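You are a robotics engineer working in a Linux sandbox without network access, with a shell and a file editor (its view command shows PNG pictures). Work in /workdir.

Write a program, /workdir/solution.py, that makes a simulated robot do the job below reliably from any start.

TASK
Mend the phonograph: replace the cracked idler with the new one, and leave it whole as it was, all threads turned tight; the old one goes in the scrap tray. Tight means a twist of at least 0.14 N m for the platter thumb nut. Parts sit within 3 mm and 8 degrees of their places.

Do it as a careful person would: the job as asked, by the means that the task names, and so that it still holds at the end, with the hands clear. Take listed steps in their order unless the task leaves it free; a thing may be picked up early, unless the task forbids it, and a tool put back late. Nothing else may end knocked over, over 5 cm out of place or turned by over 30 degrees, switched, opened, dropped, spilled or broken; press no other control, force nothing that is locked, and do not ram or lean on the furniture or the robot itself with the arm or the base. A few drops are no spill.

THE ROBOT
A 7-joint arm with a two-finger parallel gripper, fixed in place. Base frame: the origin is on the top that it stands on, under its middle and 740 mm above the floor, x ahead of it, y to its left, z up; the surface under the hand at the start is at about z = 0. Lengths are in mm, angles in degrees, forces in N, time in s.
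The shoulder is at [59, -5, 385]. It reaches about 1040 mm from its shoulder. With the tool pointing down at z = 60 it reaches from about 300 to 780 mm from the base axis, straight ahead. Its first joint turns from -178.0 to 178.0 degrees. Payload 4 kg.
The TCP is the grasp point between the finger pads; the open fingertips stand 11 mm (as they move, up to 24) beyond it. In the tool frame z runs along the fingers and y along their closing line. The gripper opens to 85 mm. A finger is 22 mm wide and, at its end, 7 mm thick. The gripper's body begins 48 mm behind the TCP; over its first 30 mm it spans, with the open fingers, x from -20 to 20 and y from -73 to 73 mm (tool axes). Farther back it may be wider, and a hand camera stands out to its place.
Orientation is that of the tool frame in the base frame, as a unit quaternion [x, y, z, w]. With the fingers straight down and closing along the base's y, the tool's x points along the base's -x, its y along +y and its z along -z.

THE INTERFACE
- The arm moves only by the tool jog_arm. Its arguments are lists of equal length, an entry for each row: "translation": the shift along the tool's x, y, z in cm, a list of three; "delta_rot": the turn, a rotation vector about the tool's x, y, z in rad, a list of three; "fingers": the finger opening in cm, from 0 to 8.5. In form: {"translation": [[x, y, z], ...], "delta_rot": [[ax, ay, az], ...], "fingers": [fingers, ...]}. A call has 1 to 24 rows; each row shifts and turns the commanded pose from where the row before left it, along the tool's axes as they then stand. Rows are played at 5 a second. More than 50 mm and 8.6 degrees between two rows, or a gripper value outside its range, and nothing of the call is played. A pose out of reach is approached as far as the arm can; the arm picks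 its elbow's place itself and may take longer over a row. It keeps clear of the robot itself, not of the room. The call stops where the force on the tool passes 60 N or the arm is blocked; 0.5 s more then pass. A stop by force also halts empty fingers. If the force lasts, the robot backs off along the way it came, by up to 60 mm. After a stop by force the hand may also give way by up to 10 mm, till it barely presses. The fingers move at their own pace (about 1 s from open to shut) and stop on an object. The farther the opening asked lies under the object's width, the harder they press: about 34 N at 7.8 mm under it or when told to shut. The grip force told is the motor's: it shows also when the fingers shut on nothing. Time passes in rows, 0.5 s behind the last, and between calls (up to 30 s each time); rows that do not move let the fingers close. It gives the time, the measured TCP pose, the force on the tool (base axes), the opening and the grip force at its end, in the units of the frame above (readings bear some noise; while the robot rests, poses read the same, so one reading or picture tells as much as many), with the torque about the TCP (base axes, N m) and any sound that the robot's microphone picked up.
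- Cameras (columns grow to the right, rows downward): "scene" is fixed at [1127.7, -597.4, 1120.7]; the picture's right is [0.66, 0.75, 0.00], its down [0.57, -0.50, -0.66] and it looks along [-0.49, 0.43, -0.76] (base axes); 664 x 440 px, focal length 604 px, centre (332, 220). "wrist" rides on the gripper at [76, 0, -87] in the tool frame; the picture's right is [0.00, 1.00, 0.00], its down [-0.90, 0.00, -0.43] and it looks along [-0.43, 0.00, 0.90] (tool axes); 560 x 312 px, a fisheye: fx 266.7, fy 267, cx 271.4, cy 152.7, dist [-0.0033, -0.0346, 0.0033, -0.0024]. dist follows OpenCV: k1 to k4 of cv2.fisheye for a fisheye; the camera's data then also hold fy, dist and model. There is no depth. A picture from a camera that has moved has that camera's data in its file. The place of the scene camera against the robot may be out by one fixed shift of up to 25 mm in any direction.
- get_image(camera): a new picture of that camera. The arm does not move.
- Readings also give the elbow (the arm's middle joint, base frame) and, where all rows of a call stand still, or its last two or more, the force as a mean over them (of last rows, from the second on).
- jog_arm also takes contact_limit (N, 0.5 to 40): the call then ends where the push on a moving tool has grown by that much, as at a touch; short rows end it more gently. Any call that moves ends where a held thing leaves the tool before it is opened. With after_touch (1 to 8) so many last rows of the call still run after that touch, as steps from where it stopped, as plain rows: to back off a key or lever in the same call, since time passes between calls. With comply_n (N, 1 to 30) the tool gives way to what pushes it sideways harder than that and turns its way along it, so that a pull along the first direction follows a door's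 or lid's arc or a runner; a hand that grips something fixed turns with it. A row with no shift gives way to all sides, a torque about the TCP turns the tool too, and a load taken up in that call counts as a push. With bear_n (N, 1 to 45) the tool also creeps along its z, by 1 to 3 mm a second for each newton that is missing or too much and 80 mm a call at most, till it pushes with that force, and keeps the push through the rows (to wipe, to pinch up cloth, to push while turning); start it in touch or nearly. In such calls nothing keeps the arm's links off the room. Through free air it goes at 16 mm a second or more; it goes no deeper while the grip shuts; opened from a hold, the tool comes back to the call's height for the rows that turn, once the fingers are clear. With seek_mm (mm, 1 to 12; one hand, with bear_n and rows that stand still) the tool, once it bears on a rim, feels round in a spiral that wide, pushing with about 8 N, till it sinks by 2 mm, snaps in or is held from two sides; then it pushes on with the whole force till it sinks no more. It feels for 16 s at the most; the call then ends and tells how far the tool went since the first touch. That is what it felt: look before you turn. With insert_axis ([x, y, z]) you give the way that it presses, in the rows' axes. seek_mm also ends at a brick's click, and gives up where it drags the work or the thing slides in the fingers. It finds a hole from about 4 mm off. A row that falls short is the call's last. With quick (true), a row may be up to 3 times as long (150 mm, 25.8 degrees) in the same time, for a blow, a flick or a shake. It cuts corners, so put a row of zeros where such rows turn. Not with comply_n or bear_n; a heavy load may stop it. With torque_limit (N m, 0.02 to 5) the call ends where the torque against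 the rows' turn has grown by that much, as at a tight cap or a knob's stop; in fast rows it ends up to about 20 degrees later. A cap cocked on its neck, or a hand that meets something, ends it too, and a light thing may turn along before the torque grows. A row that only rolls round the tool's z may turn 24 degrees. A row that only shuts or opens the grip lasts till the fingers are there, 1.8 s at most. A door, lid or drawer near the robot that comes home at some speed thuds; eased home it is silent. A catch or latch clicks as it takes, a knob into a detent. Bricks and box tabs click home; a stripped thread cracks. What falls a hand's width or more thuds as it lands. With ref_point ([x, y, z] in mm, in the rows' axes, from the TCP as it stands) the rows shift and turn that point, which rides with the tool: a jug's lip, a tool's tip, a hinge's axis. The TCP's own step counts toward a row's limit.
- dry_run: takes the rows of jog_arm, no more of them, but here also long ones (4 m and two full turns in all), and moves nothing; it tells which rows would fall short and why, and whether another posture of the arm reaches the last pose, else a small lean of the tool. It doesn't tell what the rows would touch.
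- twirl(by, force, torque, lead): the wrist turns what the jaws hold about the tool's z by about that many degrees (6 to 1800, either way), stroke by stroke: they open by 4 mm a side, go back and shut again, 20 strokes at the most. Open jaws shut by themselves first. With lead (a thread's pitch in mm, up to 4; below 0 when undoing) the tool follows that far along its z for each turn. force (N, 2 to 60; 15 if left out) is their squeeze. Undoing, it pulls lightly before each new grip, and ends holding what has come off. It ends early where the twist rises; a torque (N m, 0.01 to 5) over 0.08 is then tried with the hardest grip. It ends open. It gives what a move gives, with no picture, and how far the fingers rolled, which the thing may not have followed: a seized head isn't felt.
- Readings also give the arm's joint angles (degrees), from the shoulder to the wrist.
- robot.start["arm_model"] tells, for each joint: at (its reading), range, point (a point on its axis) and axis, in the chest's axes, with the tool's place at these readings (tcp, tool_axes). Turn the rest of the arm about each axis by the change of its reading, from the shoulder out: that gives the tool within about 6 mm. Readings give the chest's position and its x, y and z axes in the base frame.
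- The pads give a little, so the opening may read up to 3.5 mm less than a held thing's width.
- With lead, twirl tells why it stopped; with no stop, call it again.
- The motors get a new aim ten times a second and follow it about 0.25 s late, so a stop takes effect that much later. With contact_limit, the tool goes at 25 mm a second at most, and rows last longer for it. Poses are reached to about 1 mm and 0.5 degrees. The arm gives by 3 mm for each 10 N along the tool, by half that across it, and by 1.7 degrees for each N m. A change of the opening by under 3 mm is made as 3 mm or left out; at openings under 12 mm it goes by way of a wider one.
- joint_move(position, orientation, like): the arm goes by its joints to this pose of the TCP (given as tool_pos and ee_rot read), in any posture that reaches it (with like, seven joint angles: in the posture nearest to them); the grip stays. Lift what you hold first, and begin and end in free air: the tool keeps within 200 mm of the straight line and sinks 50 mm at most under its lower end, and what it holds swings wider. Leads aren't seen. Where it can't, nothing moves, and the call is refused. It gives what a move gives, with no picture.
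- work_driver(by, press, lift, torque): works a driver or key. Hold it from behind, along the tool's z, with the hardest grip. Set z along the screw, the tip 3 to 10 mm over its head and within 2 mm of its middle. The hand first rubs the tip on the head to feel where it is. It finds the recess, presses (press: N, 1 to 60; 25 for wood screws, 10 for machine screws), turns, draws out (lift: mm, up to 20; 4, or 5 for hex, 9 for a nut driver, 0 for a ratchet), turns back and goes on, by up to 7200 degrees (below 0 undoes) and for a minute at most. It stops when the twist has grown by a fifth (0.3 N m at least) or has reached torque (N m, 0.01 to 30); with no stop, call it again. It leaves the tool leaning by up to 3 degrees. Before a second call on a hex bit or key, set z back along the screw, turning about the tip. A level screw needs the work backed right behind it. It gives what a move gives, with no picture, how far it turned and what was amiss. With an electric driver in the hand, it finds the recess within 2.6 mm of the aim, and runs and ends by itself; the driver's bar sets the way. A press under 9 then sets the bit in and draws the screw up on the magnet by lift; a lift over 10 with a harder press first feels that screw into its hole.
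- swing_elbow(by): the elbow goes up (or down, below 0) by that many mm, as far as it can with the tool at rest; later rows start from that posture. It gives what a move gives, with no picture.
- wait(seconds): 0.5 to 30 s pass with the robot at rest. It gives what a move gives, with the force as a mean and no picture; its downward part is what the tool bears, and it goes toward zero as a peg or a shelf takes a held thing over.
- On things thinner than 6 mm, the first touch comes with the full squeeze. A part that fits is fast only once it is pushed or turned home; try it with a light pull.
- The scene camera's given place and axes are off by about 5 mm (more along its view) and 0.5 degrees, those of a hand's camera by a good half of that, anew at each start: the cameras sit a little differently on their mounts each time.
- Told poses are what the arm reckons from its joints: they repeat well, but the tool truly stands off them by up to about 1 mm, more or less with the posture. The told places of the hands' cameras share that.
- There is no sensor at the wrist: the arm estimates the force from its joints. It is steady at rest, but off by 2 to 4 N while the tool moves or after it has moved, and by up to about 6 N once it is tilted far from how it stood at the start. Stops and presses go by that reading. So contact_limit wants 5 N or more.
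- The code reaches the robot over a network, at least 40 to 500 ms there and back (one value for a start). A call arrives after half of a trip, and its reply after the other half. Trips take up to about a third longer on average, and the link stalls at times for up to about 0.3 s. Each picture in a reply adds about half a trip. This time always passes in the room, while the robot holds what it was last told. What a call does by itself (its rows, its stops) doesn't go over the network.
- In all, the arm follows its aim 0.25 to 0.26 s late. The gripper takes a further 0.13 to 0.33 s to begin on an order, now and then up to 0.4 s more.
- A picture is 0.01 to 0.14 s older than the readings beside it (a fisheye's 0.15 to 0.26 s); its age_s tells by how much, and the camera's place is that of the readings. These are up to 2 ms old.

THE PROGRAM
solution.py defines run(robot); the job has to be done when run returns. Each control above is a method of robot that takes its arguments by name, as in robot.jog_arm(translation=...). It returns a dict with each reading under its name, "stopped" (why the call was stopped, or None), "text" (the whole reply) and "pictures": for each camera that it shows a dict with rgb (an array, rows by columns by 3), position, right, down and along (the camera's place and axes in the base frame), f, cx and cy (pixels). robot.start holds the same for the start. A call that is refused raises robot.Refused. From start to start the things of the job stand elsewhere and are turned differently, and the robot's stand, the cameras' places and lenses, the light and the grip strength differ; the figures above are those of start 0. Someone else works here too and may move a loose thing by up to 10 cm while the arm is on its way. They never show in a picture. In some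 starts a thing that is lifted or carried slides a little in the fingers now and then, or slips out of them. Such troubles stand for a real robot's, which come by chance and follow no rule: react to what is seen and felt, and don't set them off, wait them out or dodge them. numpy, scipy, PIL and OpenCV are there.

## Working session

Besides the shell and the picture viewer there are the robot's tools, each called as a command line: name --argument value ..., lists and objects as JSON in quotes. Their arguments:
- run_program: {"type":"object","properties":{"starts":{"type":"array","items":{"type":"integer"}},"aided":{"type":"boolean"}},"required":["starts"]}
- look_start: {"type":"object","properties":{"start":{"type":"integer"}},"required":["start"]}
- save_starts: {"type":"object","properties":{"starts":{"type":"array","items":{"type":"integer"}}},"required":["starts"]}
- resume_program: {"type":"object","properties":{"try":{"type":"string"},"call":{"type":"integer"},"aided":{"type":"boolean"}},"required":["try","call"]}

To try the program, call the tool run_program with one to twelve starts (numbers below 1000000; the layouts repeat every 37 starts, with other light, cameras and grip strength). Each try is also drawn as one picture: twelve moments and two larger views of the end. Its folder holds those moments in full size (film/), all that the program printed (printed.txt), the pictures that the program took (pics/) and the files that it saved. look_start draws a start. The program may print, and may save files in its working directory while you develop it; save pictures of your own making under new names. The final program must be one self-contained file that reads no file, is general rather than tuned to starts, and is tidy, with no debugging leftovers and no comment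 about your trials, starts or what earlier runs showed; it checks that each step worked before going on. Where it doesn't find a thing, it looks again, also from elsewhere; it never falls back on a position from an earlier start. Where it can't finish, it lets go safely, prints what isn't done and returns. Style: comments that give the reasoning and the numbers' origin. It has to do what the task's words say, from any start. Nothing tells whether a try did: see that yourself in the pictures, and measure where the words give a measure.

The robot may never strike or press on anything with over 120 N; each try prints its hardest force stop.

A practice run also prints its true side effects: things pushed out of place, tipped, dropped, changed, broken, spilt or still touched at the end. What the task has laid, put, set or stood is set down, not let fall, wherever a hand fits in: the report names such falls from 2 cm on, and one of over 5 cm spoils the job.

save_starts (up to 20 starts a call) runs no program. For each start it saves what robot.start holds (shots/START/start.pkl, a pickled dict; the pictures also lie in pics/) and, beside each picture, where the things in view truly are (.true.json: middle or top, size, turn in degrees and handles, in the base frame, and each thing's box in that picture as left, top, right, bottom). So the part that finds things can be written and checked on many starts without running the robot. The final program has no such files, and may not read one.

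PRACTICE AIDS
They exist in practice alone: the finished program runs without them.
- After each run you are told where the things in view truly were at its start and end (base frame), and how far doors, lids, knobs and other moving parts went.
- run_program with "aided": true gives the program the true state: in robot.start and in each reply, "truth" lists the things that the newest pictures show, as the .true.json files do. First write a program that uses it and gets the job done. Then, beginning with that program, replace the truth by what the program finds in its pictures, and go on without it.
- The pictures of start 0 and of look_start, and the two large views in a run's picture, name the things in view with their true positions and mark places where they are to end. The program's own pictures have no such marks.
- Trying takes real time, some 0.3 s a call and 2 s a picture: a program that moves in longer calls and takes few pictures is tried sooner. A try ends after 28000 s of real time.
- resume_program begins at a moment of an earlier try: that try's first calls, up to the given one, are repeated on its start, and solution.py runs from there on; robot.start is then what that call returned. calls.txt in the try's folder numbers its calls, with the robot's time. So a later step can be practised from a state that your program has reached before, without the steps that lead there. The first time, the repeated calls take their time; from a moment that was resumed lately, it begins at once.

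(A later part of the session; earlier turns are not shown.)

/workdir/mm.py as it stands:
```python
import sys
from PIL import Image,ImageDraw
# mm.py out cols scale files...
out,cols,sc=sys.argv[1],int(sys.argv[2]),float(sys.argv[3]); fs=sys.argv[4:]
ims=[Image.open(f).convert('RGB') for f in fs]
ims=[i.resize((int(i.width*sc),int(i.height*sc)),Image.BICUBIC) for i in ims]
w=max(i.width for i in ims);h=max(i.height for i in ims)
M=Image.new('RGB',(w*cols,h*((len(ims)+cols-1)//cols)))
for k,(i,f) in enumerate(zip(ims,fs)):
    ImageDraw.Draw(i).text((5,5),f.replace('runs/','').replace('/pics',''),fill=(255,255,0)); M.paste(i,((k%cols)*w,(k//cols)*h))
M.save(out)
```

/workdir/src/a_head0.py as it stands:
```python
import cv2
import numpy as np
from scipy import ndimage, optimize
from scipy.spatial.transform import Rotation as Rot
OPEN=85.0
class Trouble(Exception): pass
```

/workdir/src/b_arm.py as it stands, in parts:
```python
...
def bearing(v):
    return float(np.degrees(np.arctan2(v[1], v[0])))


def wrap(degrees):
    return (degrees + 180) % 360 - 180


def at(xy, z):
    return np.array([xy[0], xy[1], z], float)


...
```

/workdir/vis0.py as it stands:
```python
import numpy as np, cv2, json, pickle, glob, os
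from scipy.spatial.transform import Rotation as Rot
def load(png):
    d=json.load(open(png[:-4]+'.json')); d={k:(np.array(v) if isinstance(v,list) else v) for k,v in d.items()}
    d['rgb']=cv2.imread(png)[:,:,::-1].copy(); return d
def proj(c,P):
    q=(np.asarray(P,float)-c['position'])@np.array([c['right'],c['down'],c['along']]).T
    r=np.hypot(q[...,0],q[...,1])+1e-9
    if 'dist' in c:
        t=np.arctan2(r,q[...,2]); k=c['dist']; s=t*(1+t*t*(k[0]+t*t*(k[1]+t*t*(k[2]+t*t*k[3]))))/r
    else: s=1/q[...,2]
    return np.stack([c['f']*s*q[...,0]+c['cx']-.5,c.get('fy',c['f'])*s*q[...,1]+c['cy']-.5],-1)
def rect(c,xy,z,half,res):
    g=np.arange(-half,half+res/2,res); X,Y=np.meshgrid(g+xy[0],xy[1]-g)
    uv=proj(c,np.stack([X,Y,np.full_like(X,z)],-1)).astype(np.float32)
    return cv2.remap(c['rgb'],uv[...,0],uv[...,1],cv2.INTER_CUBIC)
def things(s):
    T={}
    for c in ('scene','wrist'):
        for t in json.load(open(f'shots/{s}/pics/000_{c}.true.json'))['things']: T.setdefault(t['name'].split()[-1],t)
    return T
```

View /workdir/v/a.png

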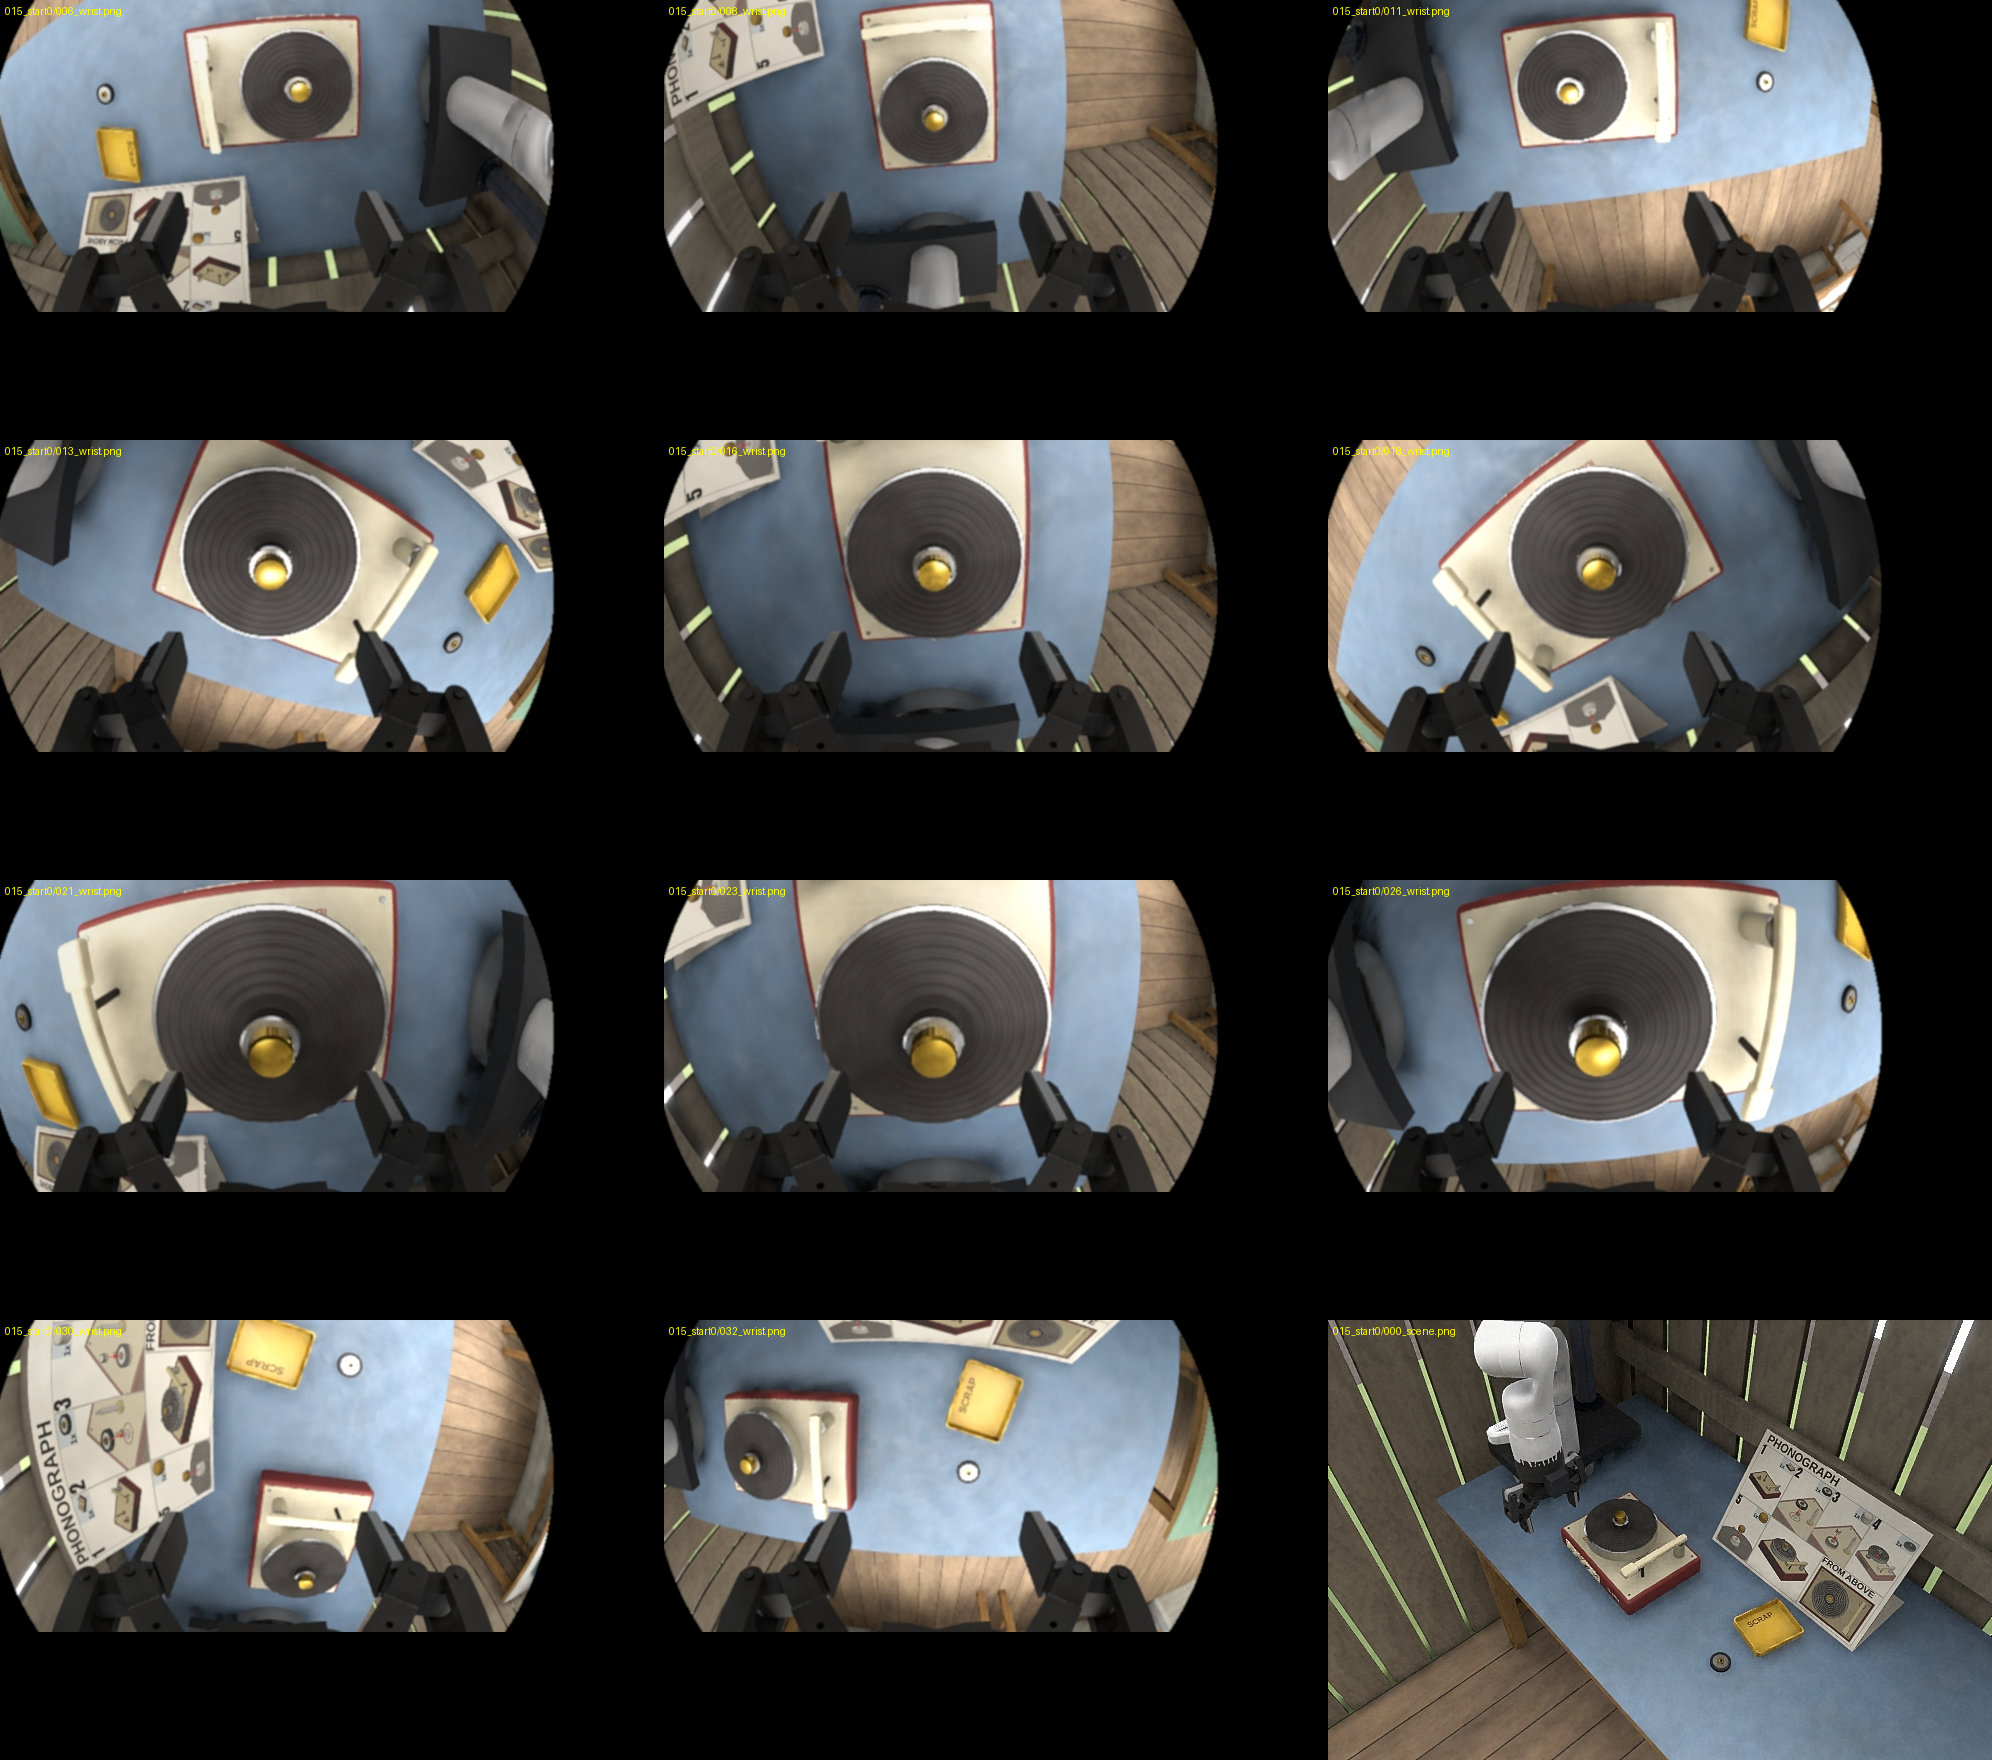

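View /workdir/v/b.png

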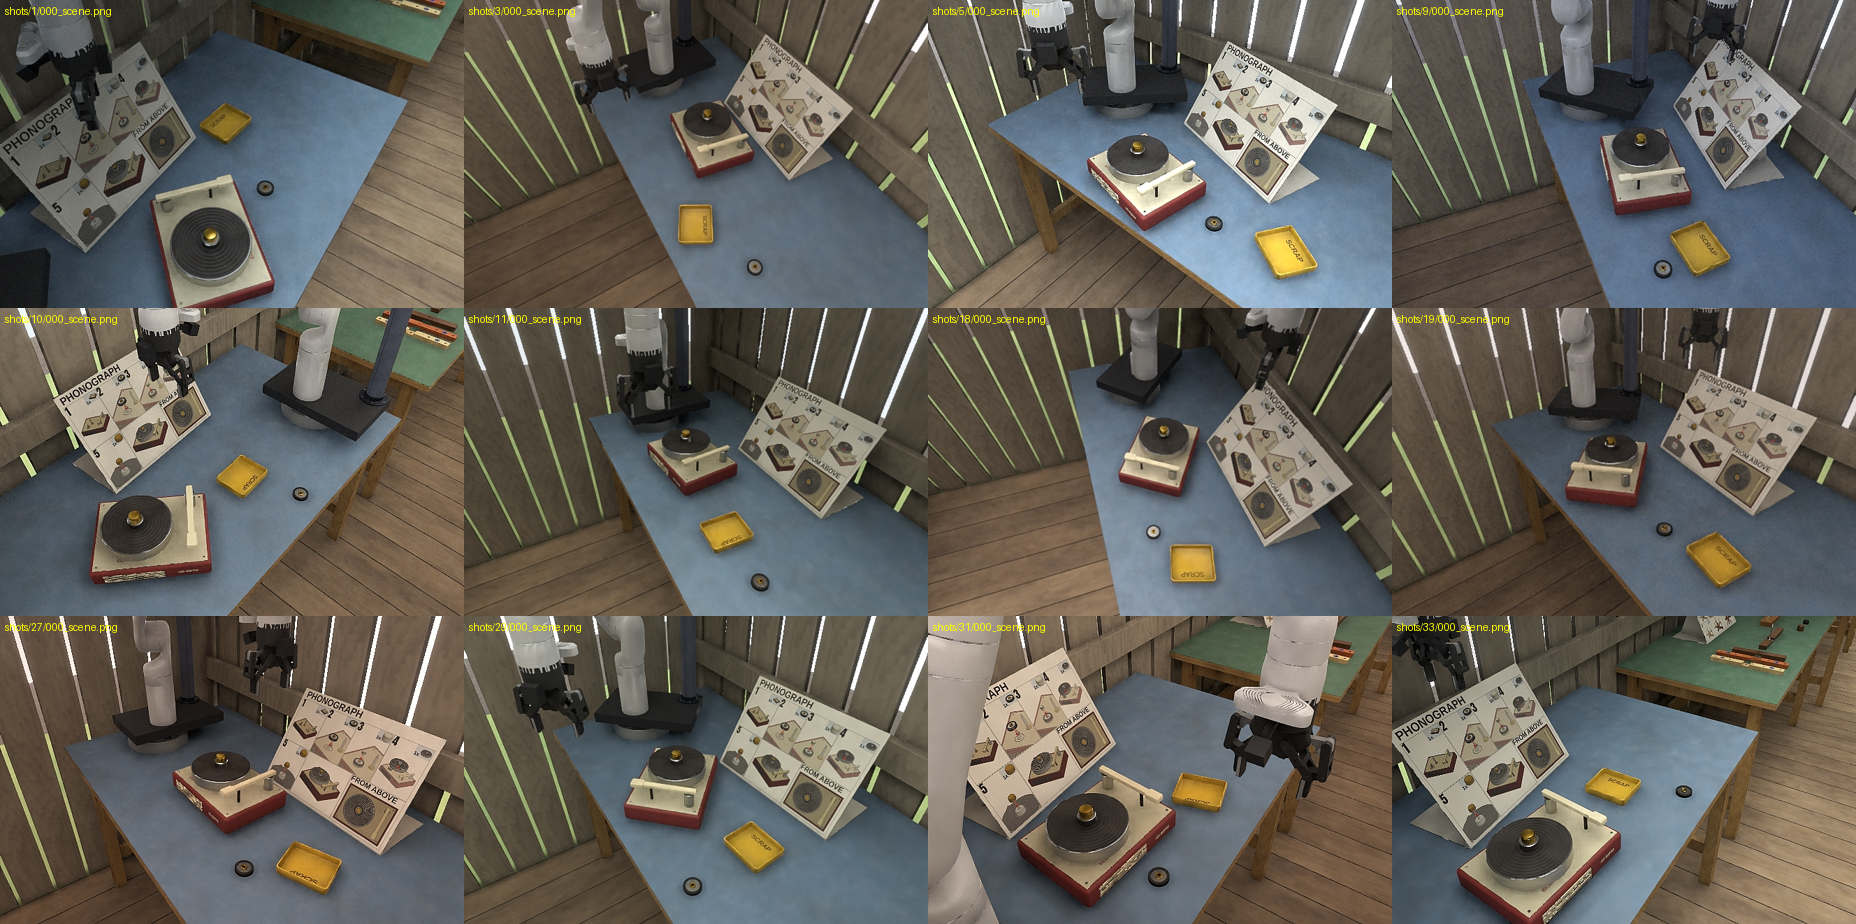

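```bash
cd /workdir && ls runs/009_start0/pics/*wrist.png runs/010_start0/pics/*wrist.png runs/012_start0/pics/*wrist.png runs/013_start0/pics/*wrist.png | tr '\n' ' '; python mm.py v/a.png 4 0.85 $(ls runs/009_start0/pics/*wrist.png runs/010_start0/pics/*wrist.png | grep -v 000_ | head -28)
```

```text
runs/009_start0/pics/027_wrist.png runs/009_start0/pics/030_wrist.png runs/009_start0/pics/033_wrist.png runs/009_start0/pics/037_wrist.png runs/009_start0/pics/039_wrist.png runs/009_start0/pics/042_wrist.png runs/009_start0/pics/044_wrist.png runs/009_start0/pics/046_wrist.png runs/009_start0/pics/048_wrist.png runs/009_start0/pics/050_wrist.png runs/009_start0/pics/055_wrist.png runs/009_start0/pics/058_wrist.png runs/009_start0/pics/061_wrist.png runs/009_start0/pics/063_wrist.png runs/010_start0/pics/066_wrist.png runs/010_start0/pics/068_wrist.png runs/010_start0/pics/071_wrist.png runs/010_start0/pics/081_wrist.png runs/010_start0/pics/088_wrist.png runs/010_start0/pics/090_wrist.png runs/010_start0/pics/094_wrist.png runs/010_start0/pics/096_wrist.png runs/010_start0/pics/098_wrist.png runs/010_start0/pics/105_wrist.png runs/010_start0/pics/112_wrist.png runs/010_start0/pics/114_wrist.png runs/010_start0/pics/130_wrist.png runs/010_start0/pics/132_wrist.png runs/010_start0/pics/134_wrist.png runs/010_start0/pics/136_wrist.png runs/010_start0/pics/140_wrist.png runs/010_start0/pics/142_wrist.png runs/012_start0/pics/193_wrist.png runs/012_start0/pics/195_wrist.png runs/012_start0/pics/202_wrist.png runs/012_start0/pics/206_wrist.png runs/012_start0/pics/256_wrist.png runs/012_start0/pics/260_wrist.png runs/013_start0/pics/264_wrist.png runs/013_start0/pics/267_wrist.png runs/013_start0/pics/270_wrist.png runs/013_start0/pics/304_wrist.png runs/013_start0/pics/306_wrist.png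 runs/013_start0/pics/309_wrist.png runs/013_start0/pics/312_wrist.png runs/013_start0/pics/316_wrist.png runs/013_start0/pics/341_wrist.png runs/013_start0/pics/344_wrist.png runs/013_start0/pics/347_wrist.png runs/013_start0/pics/350_wrist.png 
```

View /workdir/v/a.png

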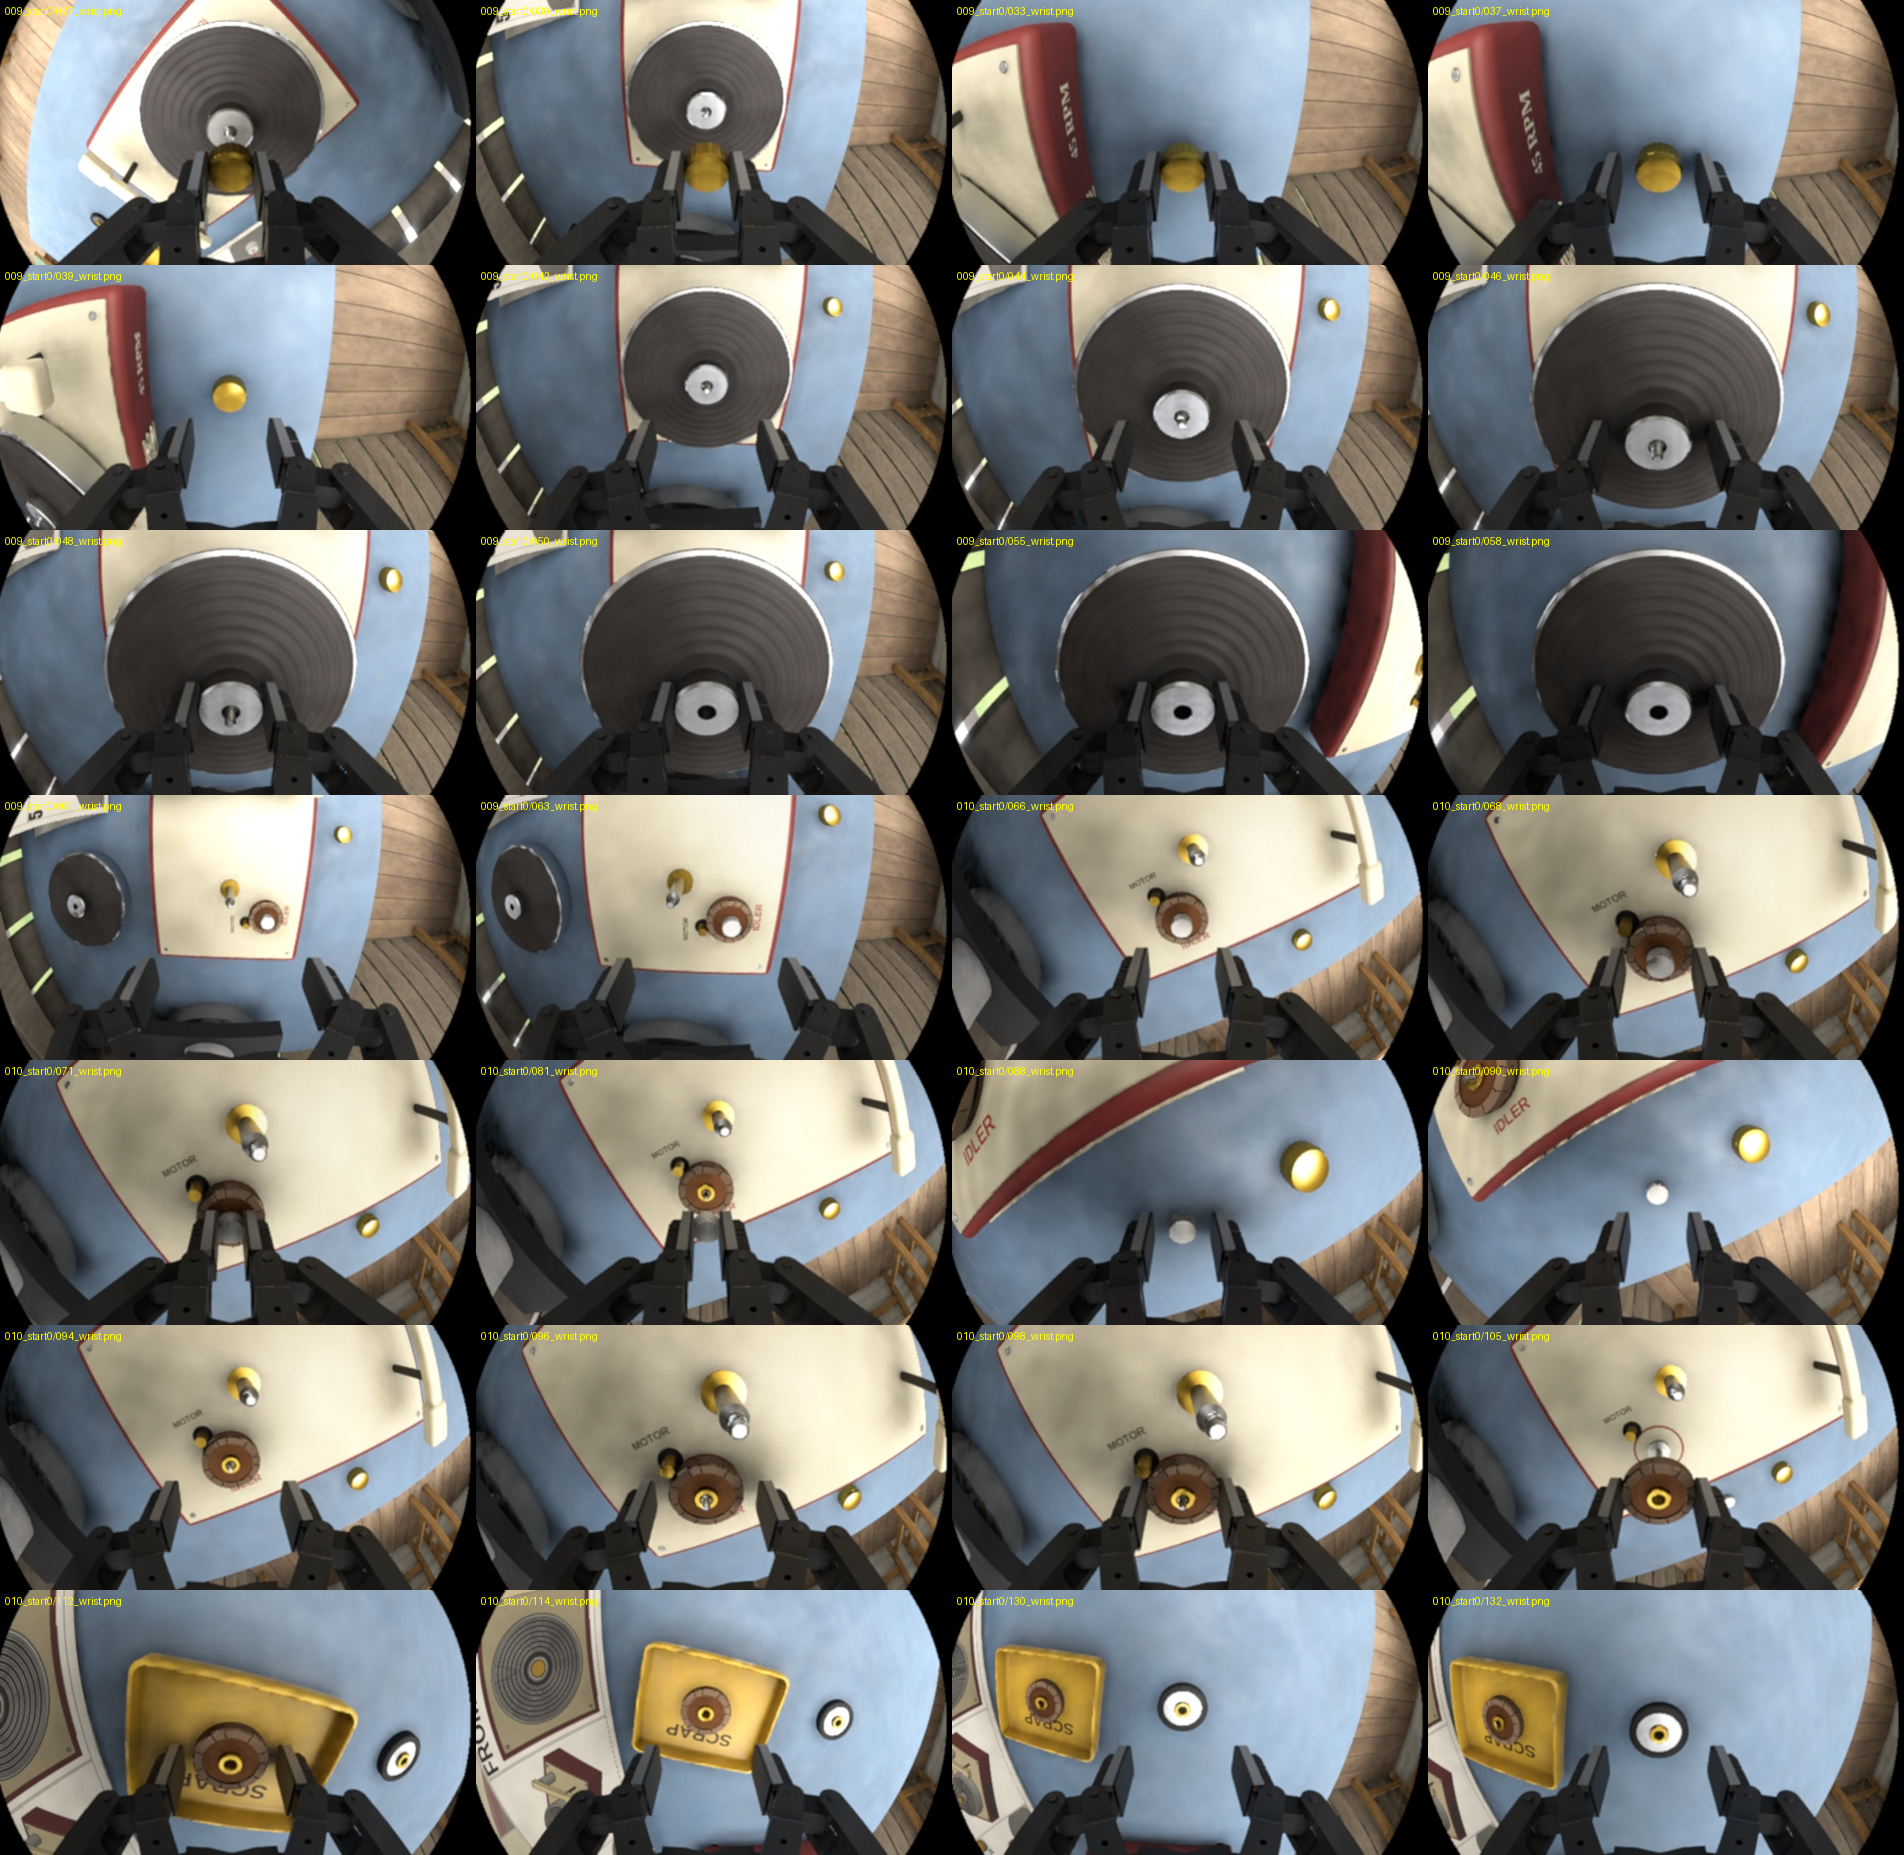

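```bash
cd /workdir && cat > src/c_view.py <<'EOF'

# -------------------------------------------------------------- picture geometry

class View:
    """A picture and its camera.  `mount` corrects the told pose by a shift (mm) and a
    turn (rad), both in the camera's own axes."""

    def __init__(self, picture, mount=np.zeros(6)):
        self.lens = picture
        self.told_position = np.array(picture["position"], float)
        self.told_axes = np.array([picture[k] for k in ("right", "down", "along")], float)
        self.rgb = np.asarray(picture["rgb"], np.float32)
        self.set_mount(mount)

    def set_mount(self, mount):
        self.position = self.told_position + mount[:3] @ self.told_axes
        self.axes = Rot.from_rotvec(mount[3:]).as_matrix() @ self.told_axes

    def pixels(self, points):
        """Pixel coordinates of base-frame points, and whether the camera covers them."""
        lens = self.lens
        q = (points - self.position) @ self.axes.T
        off_axis = np.hypot(q[..., 0], q[..., 1]) + 1e-9
        angle = np.arctan2(off_axis, q[..., 2])
        if "dist" in lens:
            scale = angle * np.polyval([*lens["dist"][::-1], 1], angle ** 2) / off_axis
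        else:
            scale = 1 / np.maximum(q[..., 2], 1e-6)
        # The told centre counts from a pixel's corner, the array from its middle.
        u = lens["f"] * scale * q[..., 0] + lens["cx"] - 0.5
        v = lens.get("fy", lens["f"]) * scale * q[..., 1] + lens["cy"] - 0.5
        rows, columns = self.rgb.shape[:2]
        # The fisheye's image circle ends 63 degrees off its axis.
        covered = (angle < np.radians(61)) & (u > 1) & (u < columns - 2) & (v > 1) & (v < rows - 2)
        return u, v, covered

    def colours(self, points):
        """RGB at a 2-D array of base-frame points; NaN outside the picture."""
        u, v, covered = self.pixels(points)
        rgb = cv2.remap(self.rgb, u.astype(np.float32), v.astype(np.float32), cv2.INTER_CUBIC)
        rgb[~covered] = np.nan
        return np.maximum(rgb, 1)
EOF
cat > cal1.py <<'EOF'
import sys,glob,json
exec(open('src/a_head0.py').read()+open('src/b_arm.py').read()+open('src/c_view.py').read())
from vis0 import load,things
STARTS=[0,1,3,5,9,10,11,18,19,27,29,31]
def pics(s): return [load(f) for f in sorted(glob.glob(f'runs/015_start{s}/pics/*wrist.png'))[1:]]
def lum(c): return c.mean(-1)
def edges(v,P,N,w,feat,step=0.25):
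    t=np.arange(-w,w+1e-6,step)
    c=v.colours(P[:,None]+t[None,:,None]*N[:,None]); f=feat(c)
    ok=np.isfinite(f).all(1); f=np.nan_to_num(f)
    g=ndimage.gaussian_filter1d(f,0.5/step,axis=1,order=1,mode='nearest')/step
    k=np.clip(g.argmax(1),1,len(t)-2); i=np.arange(len(P))
    a,b,cc=g[i,k-1],g[i,k],g[i,k+1]; d=np.clip(0.5*(a-cc)/(a-2*b+cc-1e-9),-1,1)
    ok&=(g.argmax(1)==k)
    return t[k]+d*step,b,ok
def ring(c,r,z,n=90):
    a=np.linspace(0,2*np.pi,n,endpoint=False); N=np.c_[np.cos(a),np.sin(a),0*a]
    return at(c,z)+r*N,N
if __name__=='__main__':
    import matplotlib; matplotlib.use('Agg'); import matplotlib.pyplot as plt
    fig,ax=plt.subplots(6,4,figsize=(20,14)); ax=ax.ravel()
    for si,s in enumerate(STARTS):
        S0=np.array(things(s)['nut']['centre'][:2]); V=[View(p) for p in pics(s)[:9]]
        x=np.r_[np.zeros(6),S0,80]
        for w in (12,4,2.5):
            obs=[]
            for v in V:
                v.set_mount(x[:6]); P,N=ring(x[6:8],x[8],95)
                t,b,ok=edges(v,P,N,w,lambda c:np.log(lum(c)+20),step=max(0.25,w/20))
                ok&=b>0.04
                obs.append((((P+t[:,None]*N)-v.position)@v.axes.T)[ok])
            def res(x,split=False):
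                out=[];ang=[]
                for v,q in zip(V,obs):
                    v.set_mount(x[:6]); d=q@v.axes; p=v.position+d*((95-v.position[2])/d[:,2:])
                    out.append((np.linalg.norm(p[:,:2]-x[6:8],axis=1)-x[8])*200/(v.told_position[2]-95))
                    e=p[:,:2]-x[6:8]; ang.append(wrap(np.degrees(np.arctan2(e[:,1],e[:,0]))-bearing(-v.axes[1,:2])))
                if split: return out,ang
                return np.r_[np.concatenate(out),x[:3]/4*.3,x[3:6]/.006*.3,(x[8]-80)*.3]
            x=optimize.least_squares(res,x,loss='soft_l1',f_scale=0.3,x_scale=[1,1,1,.005,.005,.005,1,1,1]).x
        o,an=res(x,True)
        print(s,np.round(x[:3],2),np.round(np.degrees(x[3:6]),2),np.round(x[6:8]-S0,2),round(x[8],2),np.round([np.median(abs(r)) for r in o],2))
        for j in range(3,9): ax[2*si+(j>5)].plot(an[j],o[j],'.'); ax[2*si+(j>5)].set_ylim(-2,2); ax[2*si+(j>5)].set_title(str(s))
    plt.tight_layout(); plt.savefig('v/a.png',dpi=80)
EOF
python cal1.py
```

```text
Traceback (most recent call last):
  File "/workdir/cal1.py", line 20, in <module>
    import matplotlib; matplotlib.use('Agg'); import matplotlib.pyplot as plt
    ^^^^^^^^^^^^^^^^^
ModuleNotFoundError: No module named 'matplotlib'
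```

```bash
cd /workdir && cat > plot.py <<'EOF'
import numpy as np, cv2
COL=[(0,0,220),(0,150,0),(220,0,0),(0,150,200),(180,0,180),(150,150,0),(0,0,0),(120,120,120),(60,60,160)]
def panel(series,xl,yl,title='',W=480,H=180):
    im=np.full((H,W,3),255,np.uint8)
    f=lambda x,y:(int((x-xl[0])/(xl[1]-xl[0])*W),int(H-(y-yl[0])/(yl[1]-yl[0])*H))
    cv2.line(im,f(xl[0],0),f(xl[1],0),(190,190,190)); cv2.line(im,f(0,yl[0]),f(0,yl[1]),(190,190,190))
    for k,(X,Y) in enumerate(series):
        for x,y in zip(X,Y):
            if np.isfinite(y): cv2.circle(im,f(x,np.clip(y,*yl)),2,COL[k%9],-1)
    cv2.putText(im,str(title),(4,14),0,0.45,(0,0,0)); cv2.rectangle(im,(0,0),(W-1,H-1),(0,0,0)); return im
def grid(ps,cols,out):
    h=max(p.shape[0] for p in ps); w=max(p.shape[1] for p in ps)
    M=np.zeros((h*((len(ps)+cols-1)//cols),w*cols,3),np.uint8)
    for k,p in enumerate(ps): M[k//cols*h:k//cols*h+p.shape[0],k%cols*w:k%cols*w+p.shape[1]]=p
    cv2.imwrite(out,M)
EOF
python - <<'EOF'
s=open('cal1.py').read()
s=s.replace("    import matplotlib; matplotlib.use('Agg'); import matplotlib.pyplot as plt\n    fig,ax=plt.subplots(6,4,figsize=(20,14)); ax=ax.ravel()\n","    from plot import *\n    ps=[]\n")
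s=s[:s.index("        for j in range(3,9)")]+"""        for js in ((3,4,5),(6,7,8)): ps.append(panel([(an[j],o[j]) for j in js],(-180,180),(-2,2),s))
    grid(ps,4,'v/a.png')
"""
open('cal1.py','w').write(s)
EOF
python cal1.py
```

```text
0 [-1.35  0.89 -1.69] [-0.18 -0.53  0.38] [-0.74  0.4 ] 79.36 [0.27 0.22 0.26 0.29 0.12 0.14 0.36 0.18 0.31]
1 [ 0.38  0.21 -3.75] [-0.12  0.03  0.06] [-0.56  0.42] 79.2 [0.19 0.14 0.19 0.24 0.15 0.21 0.36 0.46 0.59]
3 [ 0.55 -4.53 12.45] [-0.06  0.17  0.2 ] [-0.18  0.62] 79.54 [0.14 0.1  0.23 0.2  0.18 0.4  0.21 0.23 0.51]
5 [-1.02  1.06  2.35] [ 0.04 -0.11 -0.1 ] [-0.8 -0.1] 79.3 [0.1  0.16 0.13 0.13 0.16 0.12 0.26 0.22 0.31]
9 [ 1.76 -1.71  2.18] [-0.14 -0.41  0.26] [0.47 1.62] 79.38 [0.26 0.21 0.33 0.14 0.16 0.37 0.62 0.38 0.38]
10 [ 3.04  3.17 -0.81] [-0.07 -0.11  0.76] [ 0.64 -0.95] 80.13 [0.25 0.18 0.29 0.13 0.18 0.19 0.22 0.29 0.4 ]
11 [ 1.99 -0.22  3.97] [-0.17 -0.12  0.47] [0.09 0.58] 79.8 [0.14 0.15 0.19 0.16 0.12 0.14 0.74 0.26 0.33]
18 [-3.18  0.39  9.21] [-0.29 -0.57  1.28] [-0.25  0.53] 79.55 [0.15 0.18 0.17 0.22 0.17 0.29 0.36 0.19 0.45]
19 [-0.15  0.71  3.83] [-0.47 -0.63  0.7 ] [ 0.14 -0.52] 79.67 [0.13 0.12 0.2  0.16 0.15 0.14 0.27 0.16 0.22]
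27 [-1.52  0.18  4.23] [ 0.06 -0.33  0.31] [-0.2   0.33] 79.84 [0.16 0.13 0.19 0.21 0.33 0.19 0.56 0.21 0.35]
29 [ 0.37 -0.25 11.76] [ 0.01 -0.1   0.05] [-0.08 -0.04] 79.51 [0.14 0.1  0.18 0.27 0.27 0.33 0.4  0.19 0.51]
31 [-1.35  1.62 -1.  ] [-0.18 -0.62  1.5 ] [-0.85  0.54] 79.53 [0.24 0.14 0.21 0.15 0.13 0.22 0.21 0.2  0.37]
```

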